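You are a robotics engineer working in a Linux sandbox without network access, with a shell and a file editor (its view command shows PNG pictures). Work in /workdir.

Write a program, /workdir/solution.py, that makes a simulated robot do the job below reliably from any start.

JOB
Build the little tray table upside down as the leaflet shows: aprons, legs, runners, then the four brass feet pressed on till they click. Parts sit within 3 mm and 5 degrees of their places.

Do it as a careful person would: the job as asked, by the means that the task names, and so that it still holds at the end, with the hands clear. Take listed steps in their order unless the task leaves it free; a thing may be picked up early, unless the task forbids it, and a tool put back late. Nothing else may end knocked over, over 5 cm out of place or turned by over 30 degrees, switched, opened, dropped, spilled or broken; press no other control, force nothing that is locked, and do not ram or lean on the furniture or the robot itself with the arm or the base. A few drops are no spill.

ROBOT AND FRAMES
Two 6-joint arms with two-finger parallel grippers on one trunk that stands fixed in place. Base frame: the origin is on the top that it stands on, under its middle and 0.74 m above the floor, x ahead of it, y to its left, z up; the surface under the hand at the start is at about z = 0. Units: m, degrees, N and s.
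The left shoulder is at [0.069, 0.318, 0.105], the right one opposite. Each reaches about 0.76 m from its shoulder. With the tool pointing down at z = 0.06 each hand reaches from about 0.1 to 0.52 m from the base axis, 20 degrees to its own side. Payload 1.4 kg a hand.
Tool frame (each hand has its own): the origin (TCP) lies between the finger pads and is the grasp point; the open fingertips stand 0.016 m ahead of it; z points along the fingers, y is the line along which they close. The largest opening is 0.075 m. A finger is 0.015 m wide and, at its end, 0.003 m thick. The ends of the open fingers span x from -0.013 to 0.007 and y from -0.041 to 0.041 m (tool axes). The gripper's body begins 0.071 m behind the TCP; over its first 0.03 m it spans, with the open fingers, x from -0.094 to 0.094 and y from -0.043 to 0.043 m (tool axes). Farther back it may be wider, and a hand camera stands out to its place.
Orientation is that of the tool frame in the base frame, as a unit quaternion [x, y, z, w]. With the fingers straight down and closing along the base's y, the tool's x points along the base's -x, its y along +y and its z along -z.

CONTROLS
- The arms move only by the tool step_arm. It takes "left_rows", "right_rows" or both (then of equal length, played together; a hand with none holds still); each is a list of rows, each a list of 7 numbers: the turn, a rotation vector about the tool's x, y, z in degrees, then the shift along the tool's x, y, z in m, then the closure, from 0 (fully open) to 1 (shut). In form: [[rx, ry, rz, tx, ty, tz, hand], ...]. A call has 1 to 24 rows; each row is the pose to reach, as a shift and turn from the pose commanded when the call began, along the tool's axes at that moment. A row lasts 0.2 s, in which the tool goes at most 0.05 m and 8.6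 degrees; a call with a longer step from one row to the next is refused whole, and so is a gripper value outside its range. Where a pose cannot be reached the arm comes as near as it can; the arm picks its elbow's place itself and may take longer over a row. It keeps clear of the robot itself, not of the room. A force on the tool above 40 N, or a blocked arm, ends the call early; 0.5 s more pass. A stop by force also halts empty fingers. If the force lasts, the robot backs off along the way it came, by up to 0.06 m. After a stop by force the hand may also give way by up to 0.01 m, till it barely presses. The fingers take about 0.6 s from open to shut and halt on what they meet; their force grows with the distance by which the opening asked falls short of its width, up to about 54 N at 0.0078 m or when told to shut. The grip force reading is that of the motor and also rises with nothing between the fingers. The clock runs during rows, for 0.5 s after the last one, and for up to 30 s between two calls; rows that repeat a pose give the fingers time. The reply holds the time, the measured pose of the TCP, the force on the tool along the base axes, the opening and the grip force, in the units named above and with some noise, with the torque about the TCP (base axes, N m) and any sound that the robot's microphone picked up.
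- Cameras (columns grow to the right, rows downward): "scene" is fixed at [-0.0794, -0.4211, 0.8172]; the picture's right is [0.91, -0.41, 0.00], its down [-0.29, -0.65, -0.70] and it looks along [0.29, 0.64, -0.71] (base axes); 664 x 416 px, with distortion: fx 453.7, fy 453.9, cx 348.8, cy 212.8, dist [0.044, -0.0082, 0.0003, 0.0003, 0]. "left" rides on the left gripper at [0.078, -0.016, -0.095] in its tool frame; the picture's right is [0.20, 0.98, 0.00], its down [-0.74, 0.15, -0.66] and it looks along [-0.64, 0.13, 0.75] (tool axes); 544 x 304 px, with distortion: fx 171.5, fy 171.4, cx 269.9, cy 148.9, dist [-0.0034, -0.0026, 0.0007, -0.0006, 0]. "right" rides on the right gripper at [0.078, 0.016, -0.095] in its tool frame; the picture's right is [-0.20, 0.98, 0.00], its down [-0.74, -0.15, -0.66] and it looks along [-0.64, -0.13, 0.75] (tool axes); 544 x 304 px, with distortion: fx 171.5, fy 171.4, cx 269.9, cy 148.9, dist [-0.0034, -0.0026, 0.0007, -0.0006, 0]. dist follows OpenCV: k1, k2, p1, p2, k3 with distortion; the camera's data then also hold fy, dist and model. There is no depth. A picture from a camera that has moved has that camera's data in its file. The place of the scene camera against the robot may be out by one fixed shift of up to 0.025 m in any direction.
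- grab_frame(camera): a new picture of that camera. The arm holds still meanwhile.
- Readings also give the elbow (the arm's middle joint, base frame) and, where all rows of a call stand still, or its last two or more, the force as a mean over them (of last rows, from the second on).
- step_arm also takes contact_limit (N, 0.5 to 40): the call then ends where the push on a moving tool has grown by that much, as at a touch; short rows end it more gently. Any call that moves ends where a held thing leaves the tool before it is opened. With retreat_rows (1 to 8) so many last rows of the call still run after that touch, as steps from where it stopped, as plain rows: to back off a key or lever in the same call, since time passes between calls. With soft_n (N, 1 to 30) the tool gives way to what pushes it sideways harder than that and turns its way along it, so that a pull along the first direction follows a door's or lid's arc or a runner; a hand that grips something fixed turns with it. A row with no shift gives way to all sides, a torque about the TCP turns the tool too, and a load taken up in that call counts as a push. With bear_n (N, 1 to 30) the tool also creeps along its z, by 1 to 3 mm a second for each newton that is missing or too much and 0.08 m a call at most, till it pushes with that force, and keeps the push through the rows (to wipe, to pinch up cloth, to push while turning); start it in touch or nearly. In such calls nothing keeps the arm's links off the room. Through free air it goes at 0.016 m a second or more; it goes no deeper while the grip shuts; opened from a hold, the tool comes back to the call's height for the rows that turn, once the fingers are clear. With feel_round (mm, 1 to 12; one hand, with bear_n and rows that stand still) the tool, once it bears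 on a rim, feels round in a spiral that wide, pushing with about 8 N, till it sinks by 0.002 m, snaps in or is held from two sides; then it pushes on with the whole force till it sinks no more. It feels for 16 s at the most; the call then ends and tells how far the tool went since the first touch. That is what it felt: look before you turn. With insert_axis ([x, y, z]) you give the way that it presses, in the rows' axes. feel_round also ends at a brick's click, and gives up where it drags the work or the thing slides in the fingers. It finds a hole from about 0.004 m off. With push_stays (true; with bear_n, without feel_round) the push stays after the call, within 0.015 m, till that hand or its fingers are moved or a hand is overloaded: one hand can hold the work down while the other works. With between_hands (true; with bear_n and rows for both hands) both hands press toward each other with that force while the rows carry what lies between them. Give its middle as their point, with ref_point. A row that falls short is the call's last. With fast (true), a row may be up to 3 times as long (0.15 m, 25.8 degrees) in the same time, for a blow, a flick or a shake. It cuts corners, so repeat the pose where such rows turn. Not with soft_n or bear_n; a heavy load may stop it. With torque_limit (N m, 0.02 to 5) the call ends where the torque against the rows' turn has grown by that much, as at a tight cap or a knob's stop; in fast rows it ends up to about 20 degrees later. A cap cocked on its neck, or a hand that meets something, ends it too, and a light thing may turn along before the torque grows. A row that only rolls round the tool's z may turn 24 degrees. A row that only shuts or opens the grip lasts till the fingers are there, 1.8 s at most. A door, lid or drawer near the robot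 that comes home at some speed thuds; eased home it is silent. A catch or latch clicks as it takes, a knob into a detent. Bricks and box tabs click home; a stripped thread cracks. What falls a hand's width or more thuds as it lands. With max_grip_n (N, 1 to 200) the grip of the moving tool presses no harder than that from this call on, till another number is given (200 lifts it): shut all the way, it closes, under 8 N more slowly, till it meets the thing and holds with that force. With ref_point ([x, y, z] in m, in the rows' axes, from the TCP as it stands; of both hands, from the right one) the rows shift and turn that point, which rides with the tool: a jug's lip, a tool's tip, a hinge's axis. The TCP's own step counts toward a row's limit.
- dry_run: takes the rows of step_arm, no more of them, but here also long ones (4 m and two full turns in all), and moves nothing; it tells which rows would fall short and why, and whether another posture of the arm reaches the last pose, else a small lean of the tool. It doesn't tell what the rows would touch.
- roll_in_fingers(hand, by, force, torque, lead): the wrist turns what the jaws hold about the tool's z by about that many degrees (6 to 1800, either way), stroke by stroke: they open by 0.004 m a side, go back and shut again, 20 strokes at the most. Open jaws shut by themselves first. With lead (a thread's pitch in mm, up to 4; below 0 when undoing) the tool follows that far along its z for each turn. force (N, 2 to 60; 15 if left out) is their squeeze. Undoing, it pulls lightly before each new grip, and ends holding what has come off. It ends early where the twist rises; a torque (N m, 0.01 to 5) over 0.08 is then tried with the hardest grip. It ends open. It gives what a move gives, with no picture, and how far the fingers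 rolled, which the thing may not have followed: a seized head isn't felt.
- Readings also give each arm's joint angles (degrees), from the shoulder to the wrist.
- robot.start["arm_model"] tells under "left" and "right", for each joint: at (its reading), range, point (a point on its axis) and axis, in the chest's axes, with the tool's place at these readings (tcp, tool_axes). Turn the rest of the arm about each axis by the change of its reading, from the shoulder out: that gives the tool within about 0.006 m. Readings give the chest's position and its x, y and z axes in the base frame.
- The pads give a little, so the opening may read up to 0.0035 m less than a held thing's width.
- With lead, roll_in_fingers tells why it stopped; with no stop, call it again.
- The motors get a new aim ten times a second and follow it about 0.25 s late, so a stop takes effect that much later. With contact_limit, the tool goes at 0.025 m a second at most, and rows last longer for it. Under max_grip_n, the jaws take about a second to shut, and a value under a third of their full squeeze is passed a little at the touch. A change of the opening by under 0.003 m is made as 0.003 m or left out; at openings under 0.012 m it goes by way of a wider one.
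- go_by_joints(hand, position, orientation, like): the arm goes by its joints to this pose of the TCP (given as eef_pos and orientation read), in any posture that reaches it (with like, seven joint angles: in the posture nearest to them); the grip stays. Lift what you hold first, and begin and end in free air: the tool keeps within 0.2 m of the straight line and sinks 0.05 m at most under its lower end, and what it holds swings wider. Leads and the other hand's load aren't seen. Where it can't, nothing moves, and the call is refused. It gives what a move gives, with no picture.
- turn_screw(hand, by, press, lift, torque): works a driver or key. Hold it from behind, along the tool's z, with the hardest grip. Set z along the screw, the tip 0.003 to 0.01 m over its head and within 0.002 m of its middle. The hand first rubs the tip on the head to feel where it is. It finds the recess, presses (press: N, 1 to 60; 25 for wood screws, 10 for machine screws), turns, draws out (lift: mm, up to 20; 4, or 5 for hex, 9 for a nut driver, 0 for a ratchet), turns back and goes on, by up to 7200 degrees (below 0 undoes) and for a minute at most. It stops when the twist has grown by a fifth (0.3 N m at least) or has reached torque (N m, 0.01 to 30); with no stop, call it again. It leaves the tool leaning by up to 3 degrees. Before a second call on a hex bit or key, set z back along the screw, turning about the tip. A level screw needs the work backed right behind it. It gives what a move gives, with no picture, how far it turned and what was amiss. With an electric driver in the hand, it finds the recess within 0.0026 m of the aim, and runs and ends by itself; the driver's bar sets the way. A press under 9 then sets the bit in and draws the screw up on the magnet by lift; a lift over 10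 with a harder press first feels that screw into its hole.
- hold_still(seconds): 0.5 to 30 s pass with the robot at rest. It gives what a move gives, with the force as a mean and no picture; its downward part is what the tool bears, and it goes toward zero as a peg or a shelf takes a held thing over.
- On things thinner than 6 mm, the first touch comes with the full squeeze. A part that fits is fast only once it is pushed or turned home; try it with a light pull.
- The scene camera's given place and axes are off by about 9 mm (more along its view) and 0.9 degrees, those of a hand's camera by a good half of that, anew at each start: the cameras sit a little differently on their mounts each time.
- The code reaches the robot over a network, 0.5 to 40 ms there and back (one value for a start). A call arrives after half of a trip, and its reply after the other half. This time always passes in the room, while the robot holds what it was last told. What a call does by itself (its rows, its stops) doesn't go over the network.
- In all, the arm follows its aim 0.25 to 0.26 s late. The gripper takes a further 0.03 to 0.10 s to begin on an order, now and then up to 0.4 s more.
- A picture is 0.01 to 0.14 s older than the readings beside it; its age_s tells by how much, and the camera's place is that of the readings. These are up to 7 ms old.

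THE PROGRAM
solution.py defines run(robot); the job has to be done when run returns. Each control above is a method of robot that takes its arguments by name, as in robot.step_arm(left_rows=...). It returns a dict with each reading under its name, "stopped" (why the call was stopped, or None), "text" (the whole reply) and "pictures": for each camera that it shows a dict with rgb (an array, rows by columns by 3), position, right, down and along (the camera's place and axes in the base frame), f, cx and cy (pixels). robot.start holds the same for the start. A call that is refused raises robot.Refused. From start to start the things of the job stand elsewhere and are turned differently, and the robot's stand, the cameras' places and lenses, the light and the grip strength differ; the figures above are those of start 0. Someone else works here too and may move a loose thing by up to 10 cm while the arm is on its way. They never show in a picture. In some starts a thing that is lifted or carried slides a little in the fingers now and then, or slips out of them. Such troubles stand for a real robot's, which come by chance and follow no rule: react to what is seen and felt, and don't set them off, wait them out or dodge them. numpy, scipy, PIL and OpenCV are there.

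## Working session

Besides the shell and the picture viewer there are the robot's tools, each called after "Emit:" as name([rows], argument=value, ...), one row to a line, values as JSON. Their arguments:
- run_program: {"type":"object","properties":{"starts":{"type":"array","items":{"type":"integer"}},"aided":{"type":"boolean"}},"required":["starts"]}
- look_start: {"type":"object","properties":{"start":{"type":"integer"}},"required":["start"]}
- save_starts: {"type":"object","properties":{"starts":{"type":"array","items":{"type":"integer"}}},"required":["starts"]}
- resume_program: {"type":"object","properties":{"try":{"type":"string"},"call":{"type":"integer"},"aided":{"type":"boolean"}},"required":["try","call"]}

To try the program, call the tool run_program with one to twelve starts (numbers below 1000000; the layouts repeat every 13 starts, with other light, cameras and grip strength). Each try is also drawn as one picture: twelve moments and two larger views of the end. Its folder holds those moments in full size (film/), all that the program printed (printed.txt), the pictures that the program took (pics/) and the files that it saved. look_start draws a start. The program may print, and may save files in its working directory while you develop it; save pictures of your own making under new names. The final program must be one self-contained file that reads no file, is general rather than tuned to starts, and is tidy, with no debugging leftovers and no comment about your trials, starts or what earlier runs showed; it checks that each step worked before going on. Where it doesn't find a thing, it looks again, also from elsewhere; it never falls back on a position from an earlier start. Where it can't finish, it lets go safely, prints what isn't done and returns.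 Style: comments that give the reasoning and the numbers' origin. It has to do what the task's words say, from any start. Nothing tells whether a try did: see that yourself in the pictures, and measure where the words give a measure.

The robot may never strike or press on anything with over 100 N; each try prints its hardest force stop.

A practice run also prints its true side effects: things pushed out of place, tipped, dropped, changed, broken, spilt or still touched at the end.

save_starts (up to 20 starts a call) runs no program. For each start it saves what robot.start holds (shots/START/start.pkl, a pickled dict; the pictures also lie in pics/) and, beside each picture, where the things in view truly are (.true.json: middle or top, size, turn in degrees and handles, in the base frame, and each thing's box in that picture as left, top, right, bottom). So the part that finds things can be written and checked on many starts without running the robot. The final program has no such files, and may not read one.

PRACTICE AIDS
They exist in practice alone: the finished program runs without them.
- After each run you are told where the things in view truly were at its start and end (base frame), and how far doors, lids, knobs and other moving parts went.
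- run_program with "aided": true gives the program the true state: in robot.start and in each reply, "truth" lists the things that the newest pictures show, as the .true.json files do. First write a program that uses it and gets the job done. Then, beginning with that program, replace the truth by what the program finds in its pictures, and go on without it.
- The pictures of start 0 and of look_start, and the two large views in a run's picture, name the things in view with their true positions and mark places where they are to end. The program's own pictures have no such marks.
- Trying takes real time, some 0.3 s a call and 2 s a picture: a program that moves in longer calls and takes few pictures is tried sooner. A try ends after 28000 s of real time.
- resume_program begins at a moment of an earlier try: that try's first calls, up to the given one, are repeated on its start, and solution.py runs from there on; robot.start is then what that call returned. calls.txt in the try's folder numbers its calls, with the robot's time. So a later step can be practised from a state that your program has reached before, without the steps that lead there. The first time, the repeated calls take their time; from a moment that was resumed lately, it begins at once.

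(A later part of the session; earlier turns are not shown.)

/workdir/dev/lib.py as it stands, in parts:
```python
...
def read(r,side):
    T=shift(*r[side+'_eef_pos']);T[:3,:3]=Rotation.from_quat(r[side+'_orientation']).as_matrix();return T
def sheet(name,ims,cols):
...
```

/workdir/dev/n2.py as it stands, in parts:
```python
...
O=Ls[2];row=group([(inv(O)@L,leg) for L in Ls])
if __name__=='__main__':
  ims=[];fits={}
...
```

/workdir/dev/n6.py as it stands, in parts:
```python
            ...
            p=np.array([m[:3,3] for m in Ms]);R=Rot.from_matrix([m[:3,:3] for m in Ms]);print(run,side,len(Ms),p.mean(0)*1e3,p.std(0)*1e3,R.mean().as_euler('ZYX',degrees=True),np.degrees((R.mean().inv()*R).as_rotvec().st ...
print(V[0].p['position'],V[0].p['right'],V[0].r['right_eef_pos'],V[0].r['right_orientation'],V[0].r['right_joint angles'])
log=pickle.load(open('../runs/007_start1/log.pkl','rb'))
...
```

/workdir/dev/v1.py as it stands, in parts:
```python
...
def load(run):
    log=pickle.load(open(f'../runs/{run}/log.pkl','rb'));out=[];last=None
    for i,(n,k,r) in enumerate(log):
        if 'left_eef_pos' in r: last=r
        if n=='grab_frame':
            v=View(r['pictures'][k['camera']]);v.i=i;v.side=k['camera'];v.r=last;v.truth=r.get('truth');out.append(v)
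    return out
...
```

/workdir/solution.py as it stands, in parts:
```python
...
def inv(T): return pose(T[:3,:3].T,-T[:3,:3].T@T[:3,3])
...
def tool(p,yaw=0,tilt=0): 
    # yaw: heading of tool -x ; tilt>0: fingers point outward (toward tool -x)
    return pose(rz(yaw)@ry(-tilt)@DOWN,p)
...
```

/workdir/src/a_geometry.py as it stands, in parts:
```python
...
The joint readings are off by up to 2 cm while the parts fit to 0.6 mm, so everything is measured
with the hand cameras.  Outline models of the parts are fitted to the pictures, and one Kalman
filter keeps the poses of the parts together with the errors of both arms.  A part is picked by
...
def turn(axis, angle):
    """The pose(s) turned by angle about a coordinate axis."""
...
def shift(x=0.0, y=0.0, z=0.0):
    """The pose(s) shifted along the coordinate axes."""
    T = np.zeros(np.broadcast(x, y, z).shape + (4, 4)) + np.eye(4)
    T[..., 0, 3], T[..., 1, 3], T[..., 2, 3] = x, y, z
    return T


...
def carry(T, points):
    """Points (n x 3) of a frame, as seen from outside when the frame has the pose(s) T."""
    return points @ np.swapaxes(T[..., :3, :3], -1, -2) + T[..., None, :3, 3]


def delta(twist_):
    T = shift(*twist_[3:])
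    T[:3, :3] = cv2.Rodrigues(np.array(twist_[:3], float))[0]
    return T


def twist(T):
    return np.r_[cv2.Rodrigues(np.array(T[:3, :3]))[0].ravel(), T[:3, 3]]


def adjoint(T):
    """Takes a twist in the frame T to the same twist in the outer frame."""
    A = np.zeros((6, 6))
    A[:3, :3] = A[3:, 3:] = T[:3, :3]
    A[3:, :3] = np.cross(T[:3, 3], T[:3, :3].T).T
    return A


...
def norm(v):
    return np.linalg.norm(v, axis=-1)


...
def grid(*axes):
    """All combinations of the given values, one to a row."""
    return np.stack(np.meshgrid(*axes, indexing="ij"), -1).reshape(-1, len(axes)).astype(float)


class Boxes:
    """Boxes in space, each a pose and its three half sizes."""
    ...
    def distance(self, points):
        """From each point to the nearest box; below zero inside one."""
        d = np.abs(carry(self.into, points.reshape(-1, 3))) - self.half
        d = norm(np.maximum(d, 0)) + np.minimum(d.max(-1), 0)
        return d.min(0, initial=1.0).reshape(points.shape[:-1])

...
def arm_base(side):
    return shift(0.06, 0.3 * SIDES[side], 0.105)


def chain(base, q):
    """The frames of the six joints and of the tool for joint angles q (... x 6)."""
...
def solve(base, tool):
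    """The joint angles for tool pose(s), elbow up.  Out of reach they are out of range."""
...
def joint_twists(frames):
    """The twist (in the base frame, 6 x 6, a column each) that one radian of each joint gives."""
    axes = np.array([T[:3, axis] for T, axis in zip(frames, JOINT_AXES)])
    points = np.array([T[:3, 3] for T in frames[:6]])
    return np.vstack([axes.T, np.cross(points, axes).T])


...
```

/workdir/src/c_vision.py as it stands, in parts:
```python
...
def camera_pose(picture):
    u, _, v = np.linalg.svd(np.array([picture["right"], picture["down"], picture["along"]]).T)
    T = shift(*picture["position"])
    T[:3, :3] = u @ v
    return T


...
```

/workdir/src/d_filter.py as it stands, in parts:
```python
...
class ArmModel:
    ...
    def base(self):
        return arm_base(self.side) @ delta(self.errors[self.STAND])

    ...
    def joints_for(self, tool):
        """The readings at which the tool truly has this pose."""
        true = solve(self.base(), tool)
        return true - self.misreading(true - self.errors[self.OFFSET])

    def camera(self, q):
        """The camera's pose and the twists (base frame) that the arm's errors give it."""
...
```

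```bash
cd /workdir; df -h . | tail -1; ls runs/007_start1/pics | head -30 | tr '\n' ' '; head -5 runs/007_start1/calls.txt | cut -c1-200; python3 - <<'E'
import pickle
for s in range(13):
    st=pickle.load(open(f'/workdir/shots/{s}/start.pkl','rb'));print(s,st['left_eef_pos'],st['right_eef_pos'],st['left_orientation'])
E
cd src; cat > e_motion.py <<'E'
# -------------------------------------------------------------------------------------- motion

FULL_WIDTH, FINGERTIP = 0.075, 0.016
# How far a joint may stand from its aim before its motor overcomes the friction.
STICTION = np.array([0.2, 0.33, 0.5, 0.4, 0.35, 0.3]) * DEG


class Trouble(Exception):
    """A step didn't work."""


def tool_pose(heading, tilt):
    """Fingers down, the camera looking toward heading, and the fingers leaning that way by tilt."""
    return turn(Z, heading) @ turn(Y, -np.asarray(tilt)) @ FINGERS_DOWN


def gripper_balls(width):
    """Balls (centre and radius, tool frame) that fill the fingers, the gripper's body and its camera."""
    balls = [(x, y, -85, 22) for x in (-72, -45, -15) for y in (-24, 0, 24)]
    balls += [(x, y, -93, 22) for x in (15, 45, 74) for y in (-21, 21)]
    balls += [(-44, 0, -130, 50), (20, 0, -130, 35), (80, 0, -118, 40)]
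    for z in (14.4, 8, 1, -7, -16, -27, -40, -56):
        radius = np.interp(z, (-48, -12, 16), (12, 4, 1.5))
        front, back = 6 - radius, np.interp(z, (-69, 16), (-83, -6)) + radius
        for x in np.linspace(front, back, 2 + int((front - back) / max(7, 2.5 * radius))):
            balls += [(x, side * (width / 2 / MM + radius), z, radius) for side in (1, -1)]
    return np.array(balls) * MM


def shape_balls(shape):
    """Balls that fill a part, in its own frame."""
    balls = []
    for centre, half in shape.boxes:
        radius = min(half)
        axes = [np.linspace(radius - h, h - radius, 1 + int(np.ceil((h - radius) / 0.007))) for h in half]
        balls += [(*point, 1.2 * radius) for point in carry(centre, grid(*axes))]
    return np.array(balls)


def placed(T, balls):
    centres = carry(T, balls[:, :3])
    return np.concatenate([centres, np.broadcast_to(balls[:, 3:], centres.shape[:-1] + (1,))], -1)


def clearance(obstacles, balls):
    return (obstacles.distance(balls[..., :3]) - balls[..., 3]).min(-1)


LINK_BALLS = {1: np.array([(0, 0, z, 0.045) for z in (0.13, 0.2, 0.264)]),
              2: np.array([(x, 0, 0.06, 0.04) for x in (0.06, 0.12, 0.18, 0.245)]),
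              3: np.array([(0, 0, -0.05, 0.045)])}


def straight(start, goal, count):
    """So many poses along the straight way from start to goal, the goal included."""
    change = twist(inv(start) @ goal)
    return np.array([start @ delta(change * (k + 1) / count) for k in range(count)])


class Arm(ArmModel):
    """One arm: what it was last told, what it reads, and the ways to move it."""

    def __init__(self, robot, side):
        self.robot, self.side, self.held, self.closure, self.sounds = robot, side, None, 0.0, ""
        super().__init__(side, inv(self.read_pose(robot.start)) @ camera_pose(robot.start["pictures"][side]))
        self.read(robot.start)
        self.aim, self.aim_known = self.q, False

    def read_pose(self, reply):
        T = shift(*reply[self.side + "_eef_pos"])
        T[:3, :3] = Rotation.from_quat(reply[self.side + "_orientation"]).as_matrix()
        return T

    def read(self, reply):
        self.q = solve(arm_base(self.side), self.read_pose(reply))
        self.width, self.reply = reply[self.side + "_width"], reply

    def commanded(self, q):
        return chain(arm_base(self.side), np.asarray(q))[-1]

    def play(self, path, closures=None):
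        """Run through these joint aims, one to a row.  Raises Trouble if the robot stops the call."""
        closures = np.broadcast_to(self.closure if closures is None else closures, len(path))
        for first in range(0, len(path), 20):       # 20 rows stay under half a turn
            into, aims = inv(self.commanded(self.aim)), path[first:first + 20]
            rows = [[*(twist(into @ T) / np.repeat([DEG, 1], 3)).round(6).tolist(), float(closure)]
                    for T, closure in zip(self.commanded(aims), closures[first:])]
            self.read(self.robot.step_arm(**{self.side + "_rows": rows}))
            self.aim, self.closure = aims[-1], rows[-1][-1]
            if self.reply["stopped"]:
                self.aim, self.aim_known = self.q, False
                raise Trouble(f"{self.side} arm {self.reply['stopped']}")

    def resync(self):
        """Rows count from the commanded pose, which only an absolute move makes known."""
        if not self.aim_known:
            T = self.commanded(self.aim)
            self.read(self.robot.go_by_joints(hand=self.side, position=T[:3, 3].tolist(),
                                              orientation=Rotation.from_matrix(T[:3, :3]).as_quat().tolist(),
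                                              like=self.reply[self.side + "_joint angles"]))
            self.aim_known = not self.reply["stopped"]

    def between(self, start, goal, stride):
        """Joint aims from start to goal, gently started and stopped, the tool going at most stride a row."""
        poses = self.commanded(np.linspace(start, goal, 9))
        steps = np.array([twist(inv(a) @ b) for a, b in zip(poses, poses[1:])])
        rows = 8 * max(norm(steps[:, 3:]).max() / stride, norm(steps[:, :3]).max() / (8 * DEG))
        speed = np.r_[0.5, np.ones(max(0, int(np.ceil(rows)) - 1)), 0.5]
        return start + (goal - start) * (np.cumsum(speed) / speed.sum())[:, None]

    def glide(self, waypoints, stride=0.04):
        stops = [self.aim, *waypoints]
        self.play(np.vstack([self.between(a, b, stride) for a, b in zip(stops, stops[1:])]))

    def line(self, goal, stride=0.008):
        """Joint aims along the straight way from the present aim to a true pose of the tool."""
        start = self.tool(self.aim)
        change = twist(inv(start) @ goal)
        count = 1 + int(max(norm(change[3:]) / stride, norm(change[:3]) / (3 * DEG)))
        return np.array([self.joints_for(T) for T in straight(start, goal, count)])

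    def shake(self, q):
        """A back-and-forth of each joint by its stiction, signed so that the fingertips move least."""
        frames = chain(arm_base(self.side), q)
        twists = adjoint(inv(frames[-1] @ shift(z=FINGERTIP))) @ joint_twists(frames)
        patterns = grid((1,), *[(1, -1)] * 5) * STICTION
        return patterns[norm(patterns @ twists[3:].T).argmin()]

    def settling(self, q, count=10):
        """A fading shake leaves each joint in the middle of its friction band: 0.4 mm off instead of 2."""
        k = np.arange(count + 1)
        return q + self.shake(q) * (2.5 * (1 - k / count) * (-1.0) ** k)[:, None]

    def go(self, goal, stride=0.008, settle=False):
        path = self.line(goal, stride)
        if not self.in_range(path, 1.5 * DEG).all():
            raise Trouble("the way leaves the arm's range")
        self.play(np.vstack([path, self.settling(path[-1])]) if settle else path)

    def grip(self, width):
        self.play(np.array([self.aim]), 1 - width / FULL_WIDTH)

    def in_range(self, q, spare=0.0):
        return ((q > LOWEST - spare) & (q < HIGHEST + spare)).all(-1)

    def room(self, tools):
        """For true tool poses: how far the joints stay from their limits, both truly and as read."""
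        true = solve(self.base(), tools)
        both = np.stack([true, true - self.errors[self.OFFSET]])
        return np.minimum(both - LOWEST, HIGHEST - both).min((0, -1))

    def balls(self, q, width=None):
        """The balls of arm, gripper and held part in the base frame, for joint aims q (... x 6)."""
        frames = chain(self.base(), q + self.errors[self.OFFSET])
        balls = [placed(frames[k], LINK_BALLS[k]) for k in LINK_BALLS]
        balls.append(placed(frames[-1], gripper_balls(self.width if width is None else width)))
        if self.held:
            balls.append(placed(frames[-1] @ self.held.local, shape_balls(self.held.shape)))
        return np.concatenate(balls, -2)

    def raised(self, swing):
        """Drawn in and high, where the arm is in nobody's way."""
        return np.r_[swing, np.array([-28, 105, 68, 0, 0]) * DEG]

    def route(self, goal, obstacles, rng, margin=0.025):
        """Waypoints to the joint aim goal that keep a margin, which may shrink toward tight ends."""
        ends = np.array([self.aim, goal])
        tight, end_points = clearance(obstacles, self.balls(ends)), self.commanded(ends)[:, None, :3, 3]

        def free(a, b):
            q = np.linspace(a, b, 3 + int(np.abs(b - a).max() / (2 * DEG)))
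            away = norm(self.commanded(q)[:, :3, 3] - end_points)
            needed = np.minimum(margin, (tight[:, None] - 0.003 + 0.15 * away).min(0))
            return (clearance(obstacles, self.balls(q)) > needed).all()

        if free(*ends):
            return [goal]
        # Grow a tree from each end, mostly upward and inward, until the two see each other.
        trees = [[[ends[0]]], [[goal]]]
        for attempt in range(600):
            mine, other = trees[attempt % 2], trees[1 - attempt % 2]
            path = mine[rng.integers(len(mine))] if rng.random() < 0.5 else mine[0]
            toward = self.raised(path[-1][0]) + rng.normal(0, 1, 6) * (15, 20, 20, 20, 20, 50) * DEG
            node = np.clip(path[-1] + (toward - path[-1]) * rng.uniform(0.15, 1), LOWEST, HIGHEST)
            if free(path[-1], node):
                mine.append(path + [node])
                for back in sorted(other, key=lambda p: np.abs(p[-1] - node).max())[:3]:
                    if free(node, back[-1]):
                        way = (mine[-1] + back[::-1])[::1 - 2 * (attempt % 2)]
                        k = 1
                        while k < len(way) - 1:
                            if free(way[k - 1], way[k + 1]):
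                                del way[k]
                            else:
                                k += 1
                        return way[1:]
        raise Trouble("no free way")


E
cat > ../dev/rec.py <<'E'
# ---- development harness
import pickle, time, os, traceback
np.set_printoptions(precision=4,suppress=True,linewidth=200)
SC=np.r_[[1/DEG]*3,[1e3]*3]
class Recorder:
    def __init__(s,robot):
        s.r=robot;s.start=robot.start;s.Refused=robot.Refused;s.f=open('log.pkl','wb');s.n=0;s.truth={};s.clock=0;s.put('start',{},robot.start)
    def put(s,name,k,r):
        r=dict(r);r['pictures']={c:{a:b for a,b in p.items() if a!='rgb'} for c,p in (r.get('pictures') or {}).items()}
        pickle.dump((name,k,r),s.f);s.f.flush();s.clock=r.get('clock',s.clock)
        if r.get('truth'): s.truth=r['truth']
    def __getattr__(s,name):
        def call(**k):
            r=getattr(s.r,name)(**k);s.n+=1;s.put(name,k,r);return r
        return call
E
cat > ../dev/x1.py <<'E'
def run(robot):
    robot=Recorder(robot);arms=[Arm(robot,s) for s in SIDES];rng=np.random.default_rng(0)
    def obst(arm):
        o=[a for a in arms if a is not arm][0]
        return Boxes([(shift(),(2,2,.125)),(shift(.75),(.25,2,.3)),(shift(),(.02,.02,1))]+[(shift(*b[:3]),[b[3]*.9]*3) for b in o.balls(o.q) if b[3]>.02])
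    for a in arms:
        a.go(shift(z=.03)@a.pose);a.resync()
        a.glide(a.route(a.raised(SIDES[a.side]*70*DEG),obst(a),rng));robot.grab_frame(camera=a.side);a.grip(.004)
    for a in arms:
        s=SIDES[a.side];O=obst(a)
        for r,z,tilt,azs in((.17,.18,12,range(75,-76,-25)),(.31,.18,16,range(-62,76,22))):
            for i,az in enumerate(azs):
                T=shift(.06,.3*s)@turn(Z,az*s*DEG)@shift(r-.044*0,0,z)@tool_pose(0,tilt*DEG);q=solve(a.base(),T)
                q[5]=(-1)**i*30*DEG*s;q[4]=(-1)**i*-8*DEG*s
                c=clearance(O,a.balls(q))
                if c<.02 or not a.in_range(q):print('skip',a.side,r,az,c,q/DEG);continue
                a.glide(a.route(q,O,rng));robot.grab_frame(camera=a.side)
        a.glide(a.route(a.raised(s*70*DEG),O,rng))
    robot.grab_frame(camera='scene');print(robot.clock)
E
cat > ../dev/build.sh <<'E'
#!/bin/bash
cd /workdir; (echo "import os; os.environ['OMP_NUM_THREADS']=os.environ['OPENBLAS_NUM_THREADS']='1'"; cat src/*.py dev/rec.py "$@") > solution.py
E
chmod +x ../dev/build.sh; cd ../dev; cat > fake.py <<'E'
# kinematic stand-in, to catch programming errors before a run
from lib import *
class Fake:
    class Refused(Exception):pass
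    def __init__(s,n):
        s.start=pickle.load(open(f'/workdir/shots/{n}/start.pkl','rb'));s.T={h:read(s.start,h) for h in SIDES};s.w={h:.075 for h in SIDES};s.t=0;s.rows=0
    def reply(s):
        r=dict(s.start);r['stopped']=None;r['clock']=s.t
        for h in SIDES:r[h+'_eef_pos']=s.T[h][:3,3].tolist();r[h+'_orientation']=Rotation.from_matrix(s.T[h][:3,:3]).as_quat().tolist();r[h+'_width']=s.w[h]
        return r
    def step_arm(s,**k):
        for h in SIDES:
            if h+'_rows' in k:
                R=k[h+'_rows'];assert len(R)<=24;P=s.T[h]
                for r in R:
                    T=s.T[h]@delta(np.array(r[:6])*np.repeat([DEG,1],3));d=twist(inv(P)@T);assert norm(d[:3])<8.6*DEG and norm(d[3:])<.05,d;P=T
                s.T[h]=P;s.w[h]=.075*(1-R[-1][6]);s.t+=.2*len(R)+.5
        return s.reply()
    def go_by_joints(s,**k):return s.reply()
    def grab_frame(s,camera):
        if camera!='scene':print(camera,s.T[camera][:3,3],solve(arm_base(camera),s.T[camera]).__truediv__(DEG).round())
        return dict(pictures=s.start['pictures'])
if __name__=='__main__':
    os.chdir('/tmp');exec(open('/workdir/dev/rec.py').read());exec(open('/workdir/dev/'+sys.argv[1]).read());t=time.time();run(Fake(int(sys.argv[2])));print(time.time()-t)
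E
python3 fake.py x1.py 0
```

```text
/dev/vda        252G  1.7G   80G   3% /
000_left.json 000_left.png 000_right.json 000_right.png 000_scene.json 000_scene.png 030_left.json 030_left.png 032_left.json 032_left.png 034_left.json 034_left.png 037_left.json 037_left.png 039_left.json 039_left.png 041_left.json 041_left.png 049_left.json 049_left.png 058_left.json 058_left.png 069_scene.json 069_scene.png 1 1.8 s step_arm
2 4.5 s step_arm
3 5.6 s go_by_joints
4 6.5 s step_arm
5 8.2 s step_arm
0 [0.1895, 0.6255, 0.1109] [0.3971, -0.2965, 0.1177] [-0.001, 1.0, 0.004, 0.003]
1 [0.1874, 0.6261, 0.1096] [0.3984, -0.2968, 0.1168] [-0.002, 1.0, 0.006, -0.001]
2 [0.3964, 0.2972, 0.1035] [0.1862, -0.5288, 0.1171] [-0.001, 1.0, 0.0, -0.014]
3 [0.1881, 0.6271, 0.1149] [0.3974, -0.2964, 0.1184] [-0.004, 1.0, 0.006, 0.003]
4 [0.3979, 0.2971, 0.1068] [0.3969, -0.2969, 0.1188] [0.003, 1.0, -0.002, -0.011]
5 [0.1869, 0.6251, 0.1047] [0.3976, -0.2966, 0.1182] [-0.001, 1.0, -0.004, -0.007]
6 [0.3985, 0.2965, 0.1114] [0.3978, -0.297, 0.1168] [0.001, 1.0, -0.003, -0.009]
7 [0.1886, 0.622, 0.1117] [0.3978, -0.2968, 0.1182] [-0.001, 1.0, -0.004, 0.002]
8 [0.1883, 0.6289, 0.1028] [0.3979, -0.2963, 0.1202] [-0.003, 1.0, 0.011, 0.003]
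9 [0.3965, 0.2971, 0.1098] [0.3974, -0.2966, 0.118] [-0.001, 1.0, -0.001, -0.014]
10 [0.1877, 0.6264, 0.1105] [0.3974, -0.2971, 0.1181] [-0.002, 1.0, 0.008, 0.0]
11 [0.1874, 0.6282, 0.1103] [0.3968, -0.2968, 0.1186] [-0.003, 1.0, 0.008, 0.001]
12 [0.1877, 0.6286, 0.1084] [0.3975, -0.2964, 0.1181] [-0.002, 1.0, 0.009, 0.001]
left [0.1363 0.5096 0.2296] [ 70. -28. 105.  68.   0.   0.]Traceback (most recent call last):
  File "/workdir/dev/fake.py", line 24, in <module>
    os.chdir('/tmp');exec(open('/workdir/dev/rec.py').read());exec(open('/workdir/dev/'+sys.argv[1]).read());t=time.time();run(Fake(int(sys.argv[2])));print(time.time()-t)
                                                                                                                           ~~~^^^^^^^^^^^^^^^^^^^^^^^^
  File "<string>", line 7, in run
  File "/workdir/src/e_motion.py", line 137, in go
    raise Trouble("the way leaves the arm's range")
lib.Trouble: the way leaves the arm's range
```

```bash
cd /workdir/dev; sed -i 's/a.go(shift(z=.03)@a.pose);a.resync()/a.glide([a.raised(a.q[0])]);a.resync()/' x1.py; python3 fake.py x1.py 0; ./build.sh dev/x1.py
```

```text
left [0.1363 0.5096 0.2296] [ 70. -28. 105.  68.  -0.  -0.]
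right [ 0.1363 -0.5096  0.2296] [-70. -28. 105.  68.   0.   0.]
left [0.1486 0.4572 0.1858] [ 75. -22. 108.  81.  -8.  30.]
left [0.1379 0.4628 0.1858] [ 50. -22. 108.  81.   8. -30.]
left [0.2374 0.3332 0.1858] [ 25. -22. 108.  81.  -8.  30.]
left [0.2348 0.3449 0.1858] [  0. -22. 108.  81.   8. -30.]
left [0.1994 0.1854 0.1858] [-25. -22. 108.  81.  -8.  30.]
left [0.2068 0.195  0.1858] [-50. -22. 108.  81.   8. -30.]
left [0.0618 0.1195 0.1858] [-75. -22. 108.  81.  -8.  30.]
left [0.1679 0.0013 0.1861] [-62.   4.  87.  73.  -8.  30.]
left [0.3297 0.1323 0.1861] [-40.   4.  87.  73.   8. -30.]
left [0.3451 0.1601 0.1861] [-18.   4.  87.  73.  -8.  30.]
left [0.3705 0.3668 0.1861] [  4.   4.  87.  73.   8. -30.]
left [0.3623 0.3974 0.1861] [26.  4. 87. 73. -8. 30.]
left [0.237  0.5637 0.1861] [ 48.   4.  87.  73.   8. -30.]
left [0.2097 0.5801 0.1861] [70.  4. 87. 73. -8. 30.]
right [ 0.1486 -0.4572  0.1858] [-75. -22. 108.  81.   8. -30.]
right [ 0.1379 -0.4628  0.1858] [-50. -22. 108.  81.  -8.  30.]
right [ 0.2374 -0.3332  0.1858] [-25. -22. 108.  81.   8. -30.]
right [ 0.2348 -0.3449  0.1858] [ -0. -22. 108.  81.  -8.  30.]
right [ 0.1994 -0.1854  0.1858] [ 25. -22. 108.  81.   8. -30.]
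right [ 0.2068 -0.195   0.1858] [ 50. -22. 108.  81.  -8.  30.]
right [ 0.0618 -0.1195  0.1858] [ 75. -22. 108.  81.   8. -30.]
right [ 0.1679 -0.0013  0.1861] [ 62.   4.  87.  73.   8. -30.]
right [ 0.3297 -0.1323  0.1861] [40.  4. 87. 73. -8. 30.]
right [ 0.3451 -0.1601  0.1861] [ 18.   4.  87.  73.   8. -30.]
right [ 0.3705 -0.3668  0.1861] [-4.  4. 87. 73. -8. 30.]
right [ 0.3623 -0.3974  0.1861] [-26.   4.  87.  73.   8. -30.]
right [ 0.237  -0.5637  0.1861] [-48.   4.  87.  73.  -8.  30.]
right [ 0.2097 -0.5801  0.1861] [-70.   4.  87.  73.   8. -30.]
77.40000000000002
0.38216590881347656
```

Emit:
run_program(starts=[13,14,15,16,17,18,19,20,21,22,23,24], aided=true)

```text
start 13: the program ran to its end; ended at 83 s after 69 calls; force stops 0; side effects: none; picture: runs/008_start13/film.png
truly, at the start (base frame, m): tray table top middle [0.295, 0.228, 0.009], turned -95.0 degrees; long apron middle [0.36, -0.065, 0.021], turned -90.0 degrees; short apron middle [0.458, -0.07, 0.016], turned 81.0 degrees; foot runner middle [0.208, 0.591, 0.019], turned 93.0 degrees; long apron middle [0.405, -0.065, 0.021], turned -90.0 degrees; short apron middle [0.315, -0.065, 0.021], turned -90.0 degrees; foot runner middle [0.214, -0.099, 0.019], turned 106.0 degrees; forked leg middle [0.375, 0.65, 0.064], turned -90.0 degrees; forked leg middle [0.375, 0.58, 0.064], turned -90.0 degrees; forked leg middle [0.375, 0.51, 0.064], turned -90.0 degrees; forked leg middle [0.375, 0.44, 0.064], turned -90.0 degrees; brass foot middle [0.258, 0.63, 0.012], turned -22.0 degrees; brass foot middle [0.325, 0.559, 0.012], turned 100.0 degrees; brass foot middle [0.202, 0.42, 0.012], turned 34.0 degrees; brass foot middle [0.32, 0.44, 0.012], turned -120.0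 degrees; patchwork cloth middle [0.329, -0.333, 0.024], its own corners [[0.332, -0.345, 0.006], [0.3, -0.449, 0.006], [0.359, -0.296, 0.031], [0.298, -0.28, 0.014]], 15% lying open
truly, at the end (base frame, m): tray table top middle [0.295, 0.228, 0.009], turned -95.0 degrees; long apron middle [0.36, -0.065, 0.021], turned -90.0 degrees; short apron middle [0.458, -0.07, 0.016], turned 81.0 degrees; foot runner middle [0.208, 0.591, 0.019], turned 93.0 degrees; long apron middle [0.405, -0.065, 0.021], turned -90.0 degrees; short apron middle [0.315, -0.065, 0.021], turned -90.0 degrees; foot runner middle [0.214, -0.099, 0.019], turned 106.0 degrees; forked leg middle [0.375, 0.65, 0.064], turned -90.0 degrees; forked leg middle [0.375, 0.58, 0.064], turned -90.0 degrees; forked leg middle [0.375, 0.51, 0.064], turned -90.0 degrees; forked leg middle [0.375, 0.44, 0.064], turned -90.0 degrees; brass foot middle [0.258, 0.63, 0.012], turned -22.0 degrees; brass foot middle [0.325, 0.559, 0.012], turned 100.0 degrees; brass foot middle [0.202, 0.42, 0.012], turned 34.0 degrees; brass foot middle [0.32, 0.44, 0.012], turned -120.0 degrees; leg tray middle [0.31, 0.545, 0.012], turned -90.0 degrees
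82.5

start 14: the program ran to its end; ended at 83 s after 69 calls; force stops 0; side effects: none; picture: runs/008_start14/film.png
truly, at the start (base frame, m): tray table top middle [0.297, 0.127, 0.009], turned -95.0 degrees; long apron middle [0.367, -0.171, 0.021], turned -93.0 degrees; short apron middle [0.277, -0.166, 0.021], turned -93.0 degrees; foot runner middle [0.268, 0.491, 0.011], turned -89.0 degrees; long apron middle [0.412, -0.174, 0.021], turned -93.0 degrees; short apron middle [0.322, -0.168, 0.021], turned -93.0 degrees; foot runner middle [0.196, -0.12, 0.019], turned 81.0 degrees; forked leg middle [0.375, 0.55, 0.064], turned -90.0 degrees; forked leg middle [0.375, 0.48, 0.064], turned -90.0 degrees; forked leg middle [0.375, 0.41, 0.064], turned -90.0 degrees; forked leg middle [0.375, 0.34, 0.064], turned -90.0 degrees; brass foot middle [0.301, 0.608, 0.007], turned 86.0 degrees; brass foot middle [0.165, 0.39, 0.007], turned -131.0 degrees; brass foot middle [0.34, 0.448, 0.012], turned -93.0 degrees; patchwork cloth middle [0.329, -0.433, 0.024], its own corners [[0.332, -0.445, 0.006], [0.3, -0.549, 0.006], [0.359, -0.396, 0.031], [0.298, -0.38, 0.014]], 15% lying open; apron tray middle [0.317, -0.168, 0.008], turned -93.0 degrees
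truly, at the end (base frame, m): tray table top middle [0.297, 0.127, 0.009], turned -95.0 degrees; long apron middle [0.367, -0.171, 0.021], turned -93.0 degrees; foot runner middle [0.268, 0.491, 0.011], turned -89.0 degrees; long apron middle [0.412, -0.174, 0.021], turned -93.0 degrees; short apron middle [0.322, -0.168, 0.021], turned -93.0 degrees; foot runner middle [0.196, -0.12, 0.019], turned 81.0 degrees; forked leg middle [0.375, 0.55, 0.064], turned -90.0 degrees; forked leg middle [0.375, 0.48, 0.064], turned -90.0 degrees; forked leg middle [0.375, 0.41, 0.064], turned -90.0 degrees; forked leg middle [0.375, 0.34, 0.064], turned -90.0 degrees; brass foot middle [0.301, 0.608, 0.007], turned 86.0 degrees; brass foot middle [0.165, 0.39, 0.007], turned -131.0 degrees; brass foot middle [0.34, 0.448, 0.012], turned -93.0 degrees; flat bamboo basket middle [0.305, -0.445, 0.018], turned -90.0 degrees; patchwork cloth middle [0.329, -0.433, 0.024], its own corners [[0.332, -0.445, 0.006], [0.3, -0.549, 0.006], [0.359, -0.396, 0.031], [0.298, -0.38, 0.014]], 15% lying open; leg tray middle [0.31, 0.445, 0.012], turned -90.0 degrees
83.2

start 15: the program ran to its end; ended at 83 s after 69 calls; force stops 0; side effects: none; picture: runs/008_start15/film.png
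truly, at the start (base frame, m): tray table top middle [0.315, -0.204, 0.009], turned -12.0 degrees; long apron middle [0.36, -0.465, 0.021], turned -90.0 degrees; short apron middle [0.27, -0.465, 0.021], turned -90.0 degrees; foot runner middle [0.163, 0.016, 0.017], turned 54.0 degrees; long apron middle [0.405, -0.465, 0.021], turned -90.0 degrees; short apron middle [0.475, -0.461, 0.016], turned -89.0 degrees; foot runner middle [0.163, -0.474, 0.017], turned 157.0 degrees; forked leg middle [0.367, 0.251, 0.064], turned -90.0 degrees; forked leg middle [0.367, 0.181, 0.064], turned -90.0 degrees; forked leg middle [0.368, 0.111, 0.064], turned -90.0 degrees; forked leg middle [0.368, 0.041, 0.064], turned -90.0 degrees; brass foot middle [0.404, 0.245, 0.012], turned 163.0 degrees; brass foot middle [0.328, 0.093, 0.012], turned -5.0 degrees; brass foot middle [0.313, 0.19, 0.012], turned -62.0 degrees; brass foot middle [0.464, 0.066, 0.007], turned 39.0 degrees; apron tray middle [0.31, -0.465, 0.008], turned -90.0 degrees
truly, at the end (base frame, m): tray table top middle [0.315, -0.204, 0.009], turned -12.0 degrees; long apron middle [0.36, -0.465, 0.021], turned -90.0 degrees; short apron middle [0.27, -0.465, 0.021], turned -90.0 degrees; foot runner middle [0.163, 0.016, 0.017], turned 54.0 degrees; long apron middle [0.405, -0.465, 0.021], turned -90.0 degrees; short apron middle [0.475, -0.461, 0.016], turned -89.0 degrees; foot runner middle [0.163, -0.474, 0.017], turned 157.0 degrees; forked leg middle [0.367, 0.251, 0.064], turned -90.0 degrees; forked leg middle [0.367, 0.181, 0.064], turned -90.0 degrees; forked leg middle [0.368, 0.111, 0.064], turned -90.0 degrees; forked leg middle [0.368, 0.041, 0.064], turned -90.0 degrees; brass foot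 middle [0.404, 0.245, 0.012], turned 163.0 degrees; brass foot middle [0.328, 0.093, 0.012], turned -5.0 degrees; brass foot middle [0.313, 0.19, 0.012], turned -62.0 degrees; brass foot middle [0.464, 0.066, 0.007], turned 39.0 degrees; apron tray middle [0.31, -0.465, 0.008], turned -90.0 degrees
82.8

start 16: the program ran to its end; ended at 83 s after 69 calls; force stops 0; side effects: none; picture: runs/008_start16/film.png
truly, at the start (base frame, m): tray table top middle [0.289, 0.239, 0.009], turned -88.0 degrees; long apron middle [0.341, -0.046, 0.021], turned -87.0 degrees; short apron middle [0.27, -0.065, 0.021], turned -90.0 degrees; foot runner middle [0.176, 0.455, 0.019], turned -27.0 degrees; long apron middle [0.45, -0.009, 0.016], turned -86.0 degrees; short apron middle [0.315, -0.065, 0.021], turned -90.0 degrees; foot runner middle [0.22, -0.065, 0.019], turned -90.0 degrees; forked leg middle [0.375, 0.65, 0.064], turned -90.0 degrees; forked leg middle [0.375, 0.58, 0.064], turned -90.0 degrees; forked leg middle [0.375, 0.51, 0.064], turned -90.0 degrees; forked leg middle [0.375, 0.44, 0.064], turned -90.0 degrees; brass foot middle [0.24, 0.707, 0.007], turned -87.0 degrees; brass foot middle [0.332, 0.563, 0.012], turned 179.0 degrees; brass foot middle [0.426, 0.538, 0.012], turned 103.0 degrees; brass foot middle [0.306, 0.473, 0.012], turned 19.0 degrees; patchwork cloth middle [0.329, -0.333, 0.024], its own corners [[0.332, -0.345, 0.006], [0.3, -0.449, 0.006], [0.359, -0.296, 0.031], [0.298, -0.28, 0.014]], 15% lying open
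truly, at the end (base frame, m): tray table top middle [0.289, 0.239, 0.009], turned -88.0 degrees; long apron middle [0.341, -0.046, 0.021], turned -87.0 degrees; short apron middle [0.27, -0.065, 0.021], turned -90.0 degrees; foot runner middle [0.176, 0.455, 0.019], turned -27.0 degrees; long apron middle [0.45, -0.009, 0.016], turned -86.0 degrees; short apron middle [0.315, -0.065, 0.021], turned -90.0 degrees; forked leg middle [0.375, 0.65, 0.064], turned -90.0 degrees; forked leg middle [0.375, 0.58, 0.064], turned -90.0 degrees; forked leg middle [0.375, 0.51, 0.064], turned -90.0 degrees; forked leg middle [0.375, 0.44, 0.064], turned -90.0 degrees; brass foot middle [0.24, 0.707, 0.007], turned -87.0 degrees; brass foot middle [0.332, 0.563, 0.012], turned 179.0 degrees; brass foot middle [0.426, 0.538, 0.012], turned 103.0 degrees; brass foot middle [0.306, 0.473, 0.012], turned 19.0 degrees; leg tray middle [0.31, 0.545, 0.012], turned -90.0 degrees; flat bamboo basket middle [0.305, -0.345, 0.018], turned -90.0 degrees
83.1

start 17: the program ran to its end; ended at 83 s after 69 calls; force stops 0; side effects: none; picture: runs/008_start17/film.png
truly, at the start (base frame, m): tray table top middle [0.276, -0.179, 0.009], turned -157.0 degrees; long apron middle [0.36, -0.465, 0.021], turned -90.0 degrees; short apron middle [0.27, -0.465, 0.021], turned -90.0 degrees; foot runner middle [0.218, 0.079, 0.019], turned -105.0 degrees; long apron middle [0.405, -0.465, 0.021], turned -90.0 degrees; short apron middle [0.456, -0.373, 0.016], turned 90.0 degrees; foot runner middle [0.196, -0.493, 0.019], turned -120.0 degrees; forked leg middle [0.382, 0.252, 0.064], turned -91.0 degrees; forked leg middle [0.381, 0.182, 0.064], turned -91.0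 degrees; forked leg middle [0.38, 0.112, 0.064], turned -91.0 degrees; forked leg middle [0.38, 0.042, 0.064], turned -91.0 degrees; brass foot middle [0.456, 0.295, 0.007], turned -76.0 degrees; brass foot middle [0.31, 0.155, 0.012], turned -157.0 degrees; brass foot middle [0.329, 0.086, 0.012], turned -148.0 degrees; brass foot middle [0.277, 0.114, 0.012], turned 24.0 degrees; leg tray middle [0.316, 0.147, 0.012], turned -91.0 degrees
truly, at the end (base frame, m): tray table top middle [0.276, -0.179, 0.009], turned -157.0 degrees; long apron middle [0.36, -0.465, 0.021], turned -90.0 degrees; short apron middle [0.27, -0.465, 0.021], turned -90.0 degrees; foot runner middle [0.218, 0.079, 0.019], turned -105.0 degrees; long apron middle [0.405, -0.465, 0.021], turned -90.0 degrees; short apron middle [0.456, -0.373, 0.016], turned 90.0 degrees; foot runner middle [0.196, -0.493, 0.019], turned -120.0 degrees; forked leg middle [0.382, 0.252, 0.064], turned -90.0 degrees; forked leg middle [0.38, 0.042, 0.064], turned -91.0 degrees; brass foot middle [0.31, 0.155, 0.012], turned -157.0 degrees; brass foot middle [0.277, 0.114, 0.012], turned 24.0 degrees; apron tray middle [0.31, -0.465, 0.008], turned -90.0 degrees; patchwork cloth middle [0.329, -0.733, 0.024], its own corners [[0.332, -0.745, 0.006], [0.3, -0.849, 0.006], [0.359, -0.696, 0.031], [0.298, -0.68, 0.014]], 15% lying open; flat bamboo basket middle [0.305, -0.745, 0.018], turned -90.0 degrees; leg tray middle [0.316, 0.147, 0.012], turned -91.0 degrees
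82.5

start 18: the program ran to its end; ended at 82 s after 69 calls; force stops 0; side effects: none; picture: runs/008_start18/film.png
truly, at the start (base frame, m): tray table top middle [0.295, 0.13, 0.009], turned -90.0 degrees; long apron middle [0.36, -0.165, 0.021], turned -90.0 degrees; short apron middle [0.27, -0.165, 0.021], turned -90.0 degrees; foot runner middle [0.222, 0.423, 0.017], turned 3.0 degrees; long apron middle [0.405, -0.165, 0.021], turned -90.0 degrees; short apron middle [0.315, -0.165, 0.021], turned -90.0 degrees; foot runner middle [0.171, -0.036, 0.018], turned 170.0 degrees; forked leg middle [0.375, 0.55, 0.064], turned -90.0 degrees; forked leg middle [0.375, 0.48, 0.064], turned -90.0 degrees; forked leg middle [0.375, 0.41, 0.064], turned -90.0 degrees; forked leg middle [0.375, 0.34, 0.064], turned -90.0 degrees; brass foot middle [0.474, 0.447, 0.007], turned 92.0 degrees; brass foot middle [0.28, 0.363, 0.012], turned 137.0 degrees; brass foot middle [0.469, 0.374, 0.007], turned -176.0 degrees; patchwork cloth middle [0.329, -0.433, 0.024], its own corners [[0.332, -0.445, 0.006], [0.3, -0.549, 0.006], [0.359, -0.396, 0.031], [0.298, -0.38, 0.014]], 15% lying open; apron tray middle [0.31, -0.165, 0.008], turned -90.0 degrees
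truly, at the end (base frame, m): tray table top middle [0.295, 0.13, 0.009], turned -90.0 degrees; long apron middle [0.36, -0.165, 0.021], turned -90.0 degrees; short apron middle [0.27, -0.165, 0.021], turned -90.0 degrees; foot runner middle [0.222, 0.423, 0.017], turned 3.0 degrees; long apron middle [0.405, -0.165, 0.021], turned -90.0 degrees; short apron middle [0.315, -0.165, 0.021], turned -90.0 degrees; foot runner middle [0.171, -0.036, 0.018], turned 170.0 degrees; forked leg middle [0.375, 0.55, 0.064], turned -90.0 degrees; forked leg middle [0.375, 0.48, 0.064], turned -90.0 degrees; forked leg middle [0.375, 0.41, 0.064], turned -90.0 degrees; forked leg middle [0.375, 0.34, 0.064], turned -90.0 degrees; brass foot middle [0.474, 0.447, 0.007], turned 92.0 degrees; brass foot middle [0.28, 0.363, 0.012], turned 137.0 degrees; brass foot middle [0.469, 0.374, 0.007], turned -176.0 degrees; flat bamboo basket middle [0.305, -0.445, 0.018], turned -90.0 degrees; leg tray middle [0.31, 0.445, 0.012], turned -90.0 degrees
81.7

start 19: the program ran to its end; ended at 83 s after 69 calls; force stops 0; side effects: none; picture: runs/008_start19/film.png
truly, at the start (base frame, m): tray table top middle [0.26, -0.239, 0.009], turned -179.0 degrees; long apron middle [0.313, -0.526, 0.021], turned -88.0 degrees; foot runner middle [0.212, 0.095, 0.016], turned 64.0 degrees; long apron middle [0.358, -0.524, 0.021], turned -88.0 degrees; short apron middle [0.268, -0.528, 0.021], turned -88.0 degrees; foot runner middle [0.143, -0.517, 0.019], turned -68.0 degrees; forked leg middle [0.325, 0.2, 0.064], turned -90.0 degrees; forked leg middle [0.325, 0.13, 0.064], turned -90.0 degrees; forked leg middle [0.325, 0.06, 0.064], turned -90.0 degrees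; forked leg middle [0.325, -0.01, 0.064], turned -90.0 degrees; brass foot middle [0.277, 0.215, 0.012], turned -69.0 degrees; brass foot middle [0.119, 0.126, 0.007], turned 20.0 degrees; brass foot middle [0.376, -0.017, 0.012], turned 50.0 degrees; brass foot middle [0.384, -0.098, 0.007], turned -165.0 degrees; tray table leaflet middle [0.554, -0.196, 0.133], turned -91.0 degrees; leg tray middle [0.26, 0.095, 0.012], turned -90.0 degrees
truly, at the end (base frame, m): tray table top middle [0.26, -0.239, 0.009], turned -179.0 degrees; long apron middle [0.313, -0.526, 0.021], turned -88.0 degrees; short apron middle [0.223, -0.53, 0.021], turned -88.0 degrees; foot runner middle [0.212, 0.095, 0.016], turned 64.0 degrees; long apron middle [0.358, -0.524, 0.021], turned -88.0 degrees; short apron middle [0.268, -0.528, 0.021], turned -88.0 degrees; foot runner middle [0.143, -0.517, 0.019], turned -68.0 degrees; forked leg middle [0.325, 0.2, 0.064], turned -90.0 degrees; forked leg middle [0.325, -0.01, 0.064], turned -90.0 degrees; brass foot middle [0.277, 0.215, 0.012], turned -69.0 degrees; brass foot middle [0.119, 0.126, 0.007], turned 20.0 degrees; brass foot middle [0.384, -0.098, 0.007], turned -165.0 degrees; apron tray middle [0.263, -0.528, 0.008], turned -88.0 degrees; patchwork cloth middle [0.279, -0.783, 0.024], its own corners [[0.282, -0.795, 0.006], [0.25, -0.899, 0.006], [0.309, -0.746, 0.031], [0.248, -0.73, 0.014]], 15% lying open; flat bamboo basket middle [0.255, -0.795, 0.018], turned -90.0 degrees
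82.9

start 20: the program ran to its end; ended at 83 s after 69 calls; force stops 0; side effects: none; picture: runs/008_start20/film.png
truly, at the start (base frame, m): tray table top middle [0.294, 0.121, 0.009], turned -88.0 degrees; long apron middle [0.36, -0.165, 0.021], turned -90.0 degrees; short apron middle [0.452, -0.008, 0.016], turned -80.0 degrees; foot runner middle [0.208, 0.488, 0.019], turned -113.0 degrees; long apron middle [0.405, -0.165, 0.021], turned -90.0 degrees; short apron middle [0.315, -0.165, 0.021], turned -90.0 degrees; foot runner middle [0.182, -0.212, 0.019], turned -101.0 degrees; forked leg middle [0.365, 0.559, 0.064], turned -88.0 degrees; forked leg middle [0.367, 0.489, 0.064], turned -88.0 degrees; forked leg middle [0.37, 0.419, 0.064], turned -88.0 degrees; forked leg middle [0.373, 0.349, 0.064], turned -88.0 degrees; brass foot middle [0.452, 0.535, 0.007], turned 173.0 degrees; brass foot middle [0.439, 0.264, 0.007], turned 120.0 degrees; brass foot middle [0.475, 0.439, 0.007], turned 70.0 degrees; brass foot middle [0.318, 0.451, 0.012], turned 118.0 degrees; patchwork cloth middle [0.329, -0.433, 0.024], its own corners [[0.332, -0.445, 0.006], [0.3, -0.549, 0.006], [0.359, -0.396, 0.031], [0.298, -0.38, 0.014]], 15% lying open
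truly, at the end (base frame, m): tray table top middle [0.294, 0.121, 0.009], turned -88.0 degrees; long apron middle [0.36, -0.165, 0.021], turned -90.0 degrees; short apron middle [0.452, -0.008, 0.016], turned -80.0 degrees; foot runner middle [0.208, 0.488, 0.019], turned -113.0 degrees; long apron middle [0.405, -0.165, 0.021], turned -90.0 degrees; short apron middle [0.315, -0.165, 0.021], turned -90.0 degrees; foot runner middle [0.182, -0.212, 0.019], turned -101.0 degrees; forked leg middle [0.365, 0.559, 0.064], turned -88.0 degrees; forked leg middle [0.367, 0.489, 0.064], turned -88.0 degrees; forked leg middle [0.37, 0.419, 0.064], turned -88.0 degrees; forked leg middle [0.373, 0.349, 0.064], turned -88.0 degrees; brass foot middle [0.452, 0.535, 0.007], turned 173.0 degrees; brass foot middle [0.439, 0.264, 0.007], turned 120.0 degrees; brass foot middle [0.475, 0.439, 0.007], turned 70.0 degrees; brass foot middle [0.318, 0.451, 0.012], turned 118.0 degrees; flat bamboo basket middle [0.305, -0.445, 0.018], turned -90.0 degrees
82.8

start 21: the program ran to its end; ended at 83 s after 69 calls; force stops 0; side effects: none; picture: runs/008_start21/film.png
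truly, at the start (base frame, m): tray table top middle [0.296, 0.25, 0.009], turned -88.0 degrees; long apron middle [0.36, -0.065, 0.021], turned -90.0 degrees; short apron middle [0.293, -0.068, 0.021], turned 90.0 degrees; foot runner middle [0.327, 0.592, 0.011], turned 92.0 degrees; long apron middle [0.405, -0.065, 0.021], turned -90.0 degrees; short apron middle [0.315, -0.065, 0.021], turned -90.0 degrees; foot runner middle [0.173, -0.123, 0.018], turned -49.0 degrees; forked leg middle [0.376, 0.655, 0.064], turned -92.0 degrees; forked leg middle [0.373, 0.585, 0.064], turned -92.0 degrees; forked leg middle [0.371, 0.515, 0.064], turned -92.0 degrees; forked leg middle [0.368, 0.445, 0.064], turned -92.0 degrees; brass foot middle [0.262, 0.649, 0.012], turned -119.0 degrees; brass foot middle [0.41, 0.465, 0.012], turned 25.0 degrees; brass foot middle [0.321, 0.445, 0.012], turned 7.0 degrees; brass foot middle [0.226, 0.444, 0.012], turned -133.0 degrees; patchwork cloth middle [0.329, -0.333, 0.024], its own corners [[0.332, -0.345, 0.006], [0.3, -0.449, 0.006], [0.359, -0.296, 0.031], [0.298, -0.28, 0.014]], 15% lying open
truly, at the end (base frame, m): tray table top middle [0.296, 0.25, 0.009], turned -88.0 degrees; long apron middle [0.36, -0.065, 0.021], turned -90.0 degrees; foot runner middle [0.327, 0.592, 0.011], turned 92.0 degrees; long apron middle [0.405, -0.065, 0.021], turned -90.0 degrees; foot runner middle [0.173, -0.123, 0.018], turned -49.0 degrees; forked leg middle [0.376, 0.655, 0.064], turned -92.0 degrees; forked leg middle [0.373, 0.585, 0.064], turned -92.0 degrees; forked leg middle [0.371, 0.515, 0.064], turned -92.0 degrees; forked leg middle [0.368, 0.445, 0.064], turned -92.0 degrees; brass foot middle [0.262, 0.649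, 0.012], turned -119.0 degrees; brass foot middle [0.41, 0.465, 0.012], turned 25.0 degrees; brass foot middle [0.321, 0.445, 0.012], turned 7.0 degrees; brass foot middle [0.226, 0.444, 0.012], turned -133.0 degrees; leg tray middle [0.307, 0.552, 0.012], turned -92.0 degrees; flat bamboo basket middle [0.305, -0.345, 0.018], turned -90.0 degrees; patchwork cloth middle [0.329, -0.333, 0.024], its own corners [[0.332, -0.345, 0.006], [0.3, -0.449, 0.006], [0.359, -0.296, 0.031], [0.298, -0.28, 0.014]], 15% lying open
83.1

start 22: the program ran to its end; ended at 84 s after 69 calls; force stops 0; side effects: none; picture: runs/008_start22/film.png
truly, at the start (base frame, m): tray table top middle [0.245, 0.28, 0.009], turned -90.0 degrees; long apron middle [0.317, -0.025, 0.021], turned -92.0 degrees; short apron middle [0.227, -0.022, 0.021], turned -92.0 degrees; foot runner middle [0.121, 0.607, 0.019], turned 166.0 degrees; long apron middle [0.362, -0.027, 0.021], turned -92.0 degrees; short apron middle [0.272, -0.023, 0.021], turned -92.0 degrees; foot runner middle [0.143, -0.07, 0.019], turned 92.0 degrees; forked leg middle [0.31, 0.687, 0.064], turned -88.0 degrees; forked leg middle [0.313, 0.617, 0.064], turned -88.0 degrees; forked leg middle [0.316, 0.547, 0.064], turned -88.0 degrees; forked leg middle [0.319, 0.477, 0.064], turned -88.0 degrees; brass foot middle [0.194, 0.683, 0.012], turned 127.0 degrees; brass foot middle [0.272, 0.561, 0.012], turned 155.0 degrees; brass foot middle [0.276, 0.596, 0.012], turned 174.0 degrees; brass foot middle [0.426, 0.534, 0.007], turned 7.0 degrees; tray table leaflet middle [0.533, 0.223, 0.133], turned -92.0 degrees
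truly, at the end (base frame, m): tray table top middle [0.245, 0.28, 0.009], turned -90.0 degrees; long apron middle [0.317, -0.025, 0.021], turned -92.0 degrees; foot runner middle [0.121, 0.607, 0.019], turned 166.0 degrees; long apron middle [0.362, -0.027, 0.021], turned -92.0 degrees; short apron middle [0.272, -0.023, 0.021], turned -92.0 degrees; foot runner middle [0.143, -0.07, 0.019], turned 92.0 degrees; forked leg middle [0.31, 0.687, 0.064], turned -88.0 degrees; forked leg middle [0.313, 0.617, 0.064], turned -88.0 degrees; forked leg middle [0.316, 0.547, 0.064], turned -88.0 degrees; forked leg middle [0.319, 0.477, 0.064], turned -88.0 degrees; brass foot middle [0.194, 0.683, 0.012], turned 127.0 degrees; brass foot middle [0.272, 0.561, 0.012], turned 155.0 degrees; brass foot middle [0.276, 0.596, 0.012], turned 174.0 degrees; brass foot middle [0.426, 0.534, 0.007], turned 7.0 degrees; leg tray middle [0.25, 0.579, 0.012], turned -88.0 degrees; flat bamboo basket middle [0.255, -0.295, 0.018], turned -90.0 degrees
83.5

start 23: the simulator could not run this start; take another

start 24: the program ran to its end; ended at 81 s after 69 calls; force stops 0; side effects: none; picture: runs/008_start24/film.png
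truly, at the start (base frame, m): tray table top middle [0.295, 0.23, 0.009], turned -90.0 degrees; long apron middle [0.365, -0.048, 0.021], turned -86.0 degrees; short apron middle [0.276, -0.054, 0.021], turned -86.0 degrees; foot runner middle [0.162, 0.478, 0.017], turned 19.0 degrees; long apron middle [0.41, -0.045, 0.021], turned -86.0 degrees; short apron middle [0.321, -0.051, 0.021], turned -86.0 degrees; foot runner middle [0.166, -0.016, 0.016], turned 55.0 degrees; forked leg middle [0.375, 0.65, 0.064], turned -90.0 degrees; forked leg middle [0.375, 0.58, 0.064], turned -90.0 degrees; forked leg middle [0.375, 0.51, 0.064], turned -90.0 degrees; forked leg middle [0.375, 0.44, 0.064], turned -90.0 degrees; brass foot middle [0.271, 0.67, 0.012], turned 62.0 degrees; brass foot middle [0.429, 0.355, 0.007], turned 91.0 degrees; brass foot middle [0.261, 0.386, 0.007], turned 42.0 degrees; brass foot middle [0.291, 0.538, 0.012], turned -160.0 degrees; patchwork cloth middle [0.329, -0.333, 0.024], its own corners [[0.332, -0.345, 0.006], [0.3, -0.449, 0.006], [0.359, -0.296, 0.031], [0.298, -0.28, 0.014]], 15% lying open
truly, at the end (base frame, m): tray table top middle [0.295, 0.23, 0.009], turned -90.0 degrees; short apron middle [0.276, -0.054, 0.021], turned -86.0 degrees; foot runner middle [0.162, 0.478, 0.017], turned 19.0 degrees; forked leg middle [0.375, 0.65, 0.064], turned -90.0 degrees; forked leg middle [0.375, 0.58, 0.064], turned -90.0 degrees; forked leg middle [0.375, 0.51, 0.064], turned -90.0 degrees; forked leg middle [0.375, 0.44, 0.064], turned -90.0 degrees; brass foot middle [0.271, 0.67, 0.012], turned 62.0 degrees; brass foot middle [0.429, 0.355, 0.007], turned 91.0 degrees; brass foot middle [0.261, 0.386, 0.007], turned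 42.0 degrees; brass foot middle [0.291, 0.538, 0.012], turned -160.0 degrees; leg tray middle [0.31, 0.545, 0.012], turned -90.0 degrees; flat bamboo basket middle [0.305, -0.345, 0.018], turned -90.0 degrees; patchwork cloth middle [0.329, -0.333, 0.024], its own corners [[0.332, -0.345, 0.006], [0.3, -0.449, 0.006], [0.359, -0.296, 0.031], [0.298, -0.28, 0.014]], 15% lying open
81.4
```

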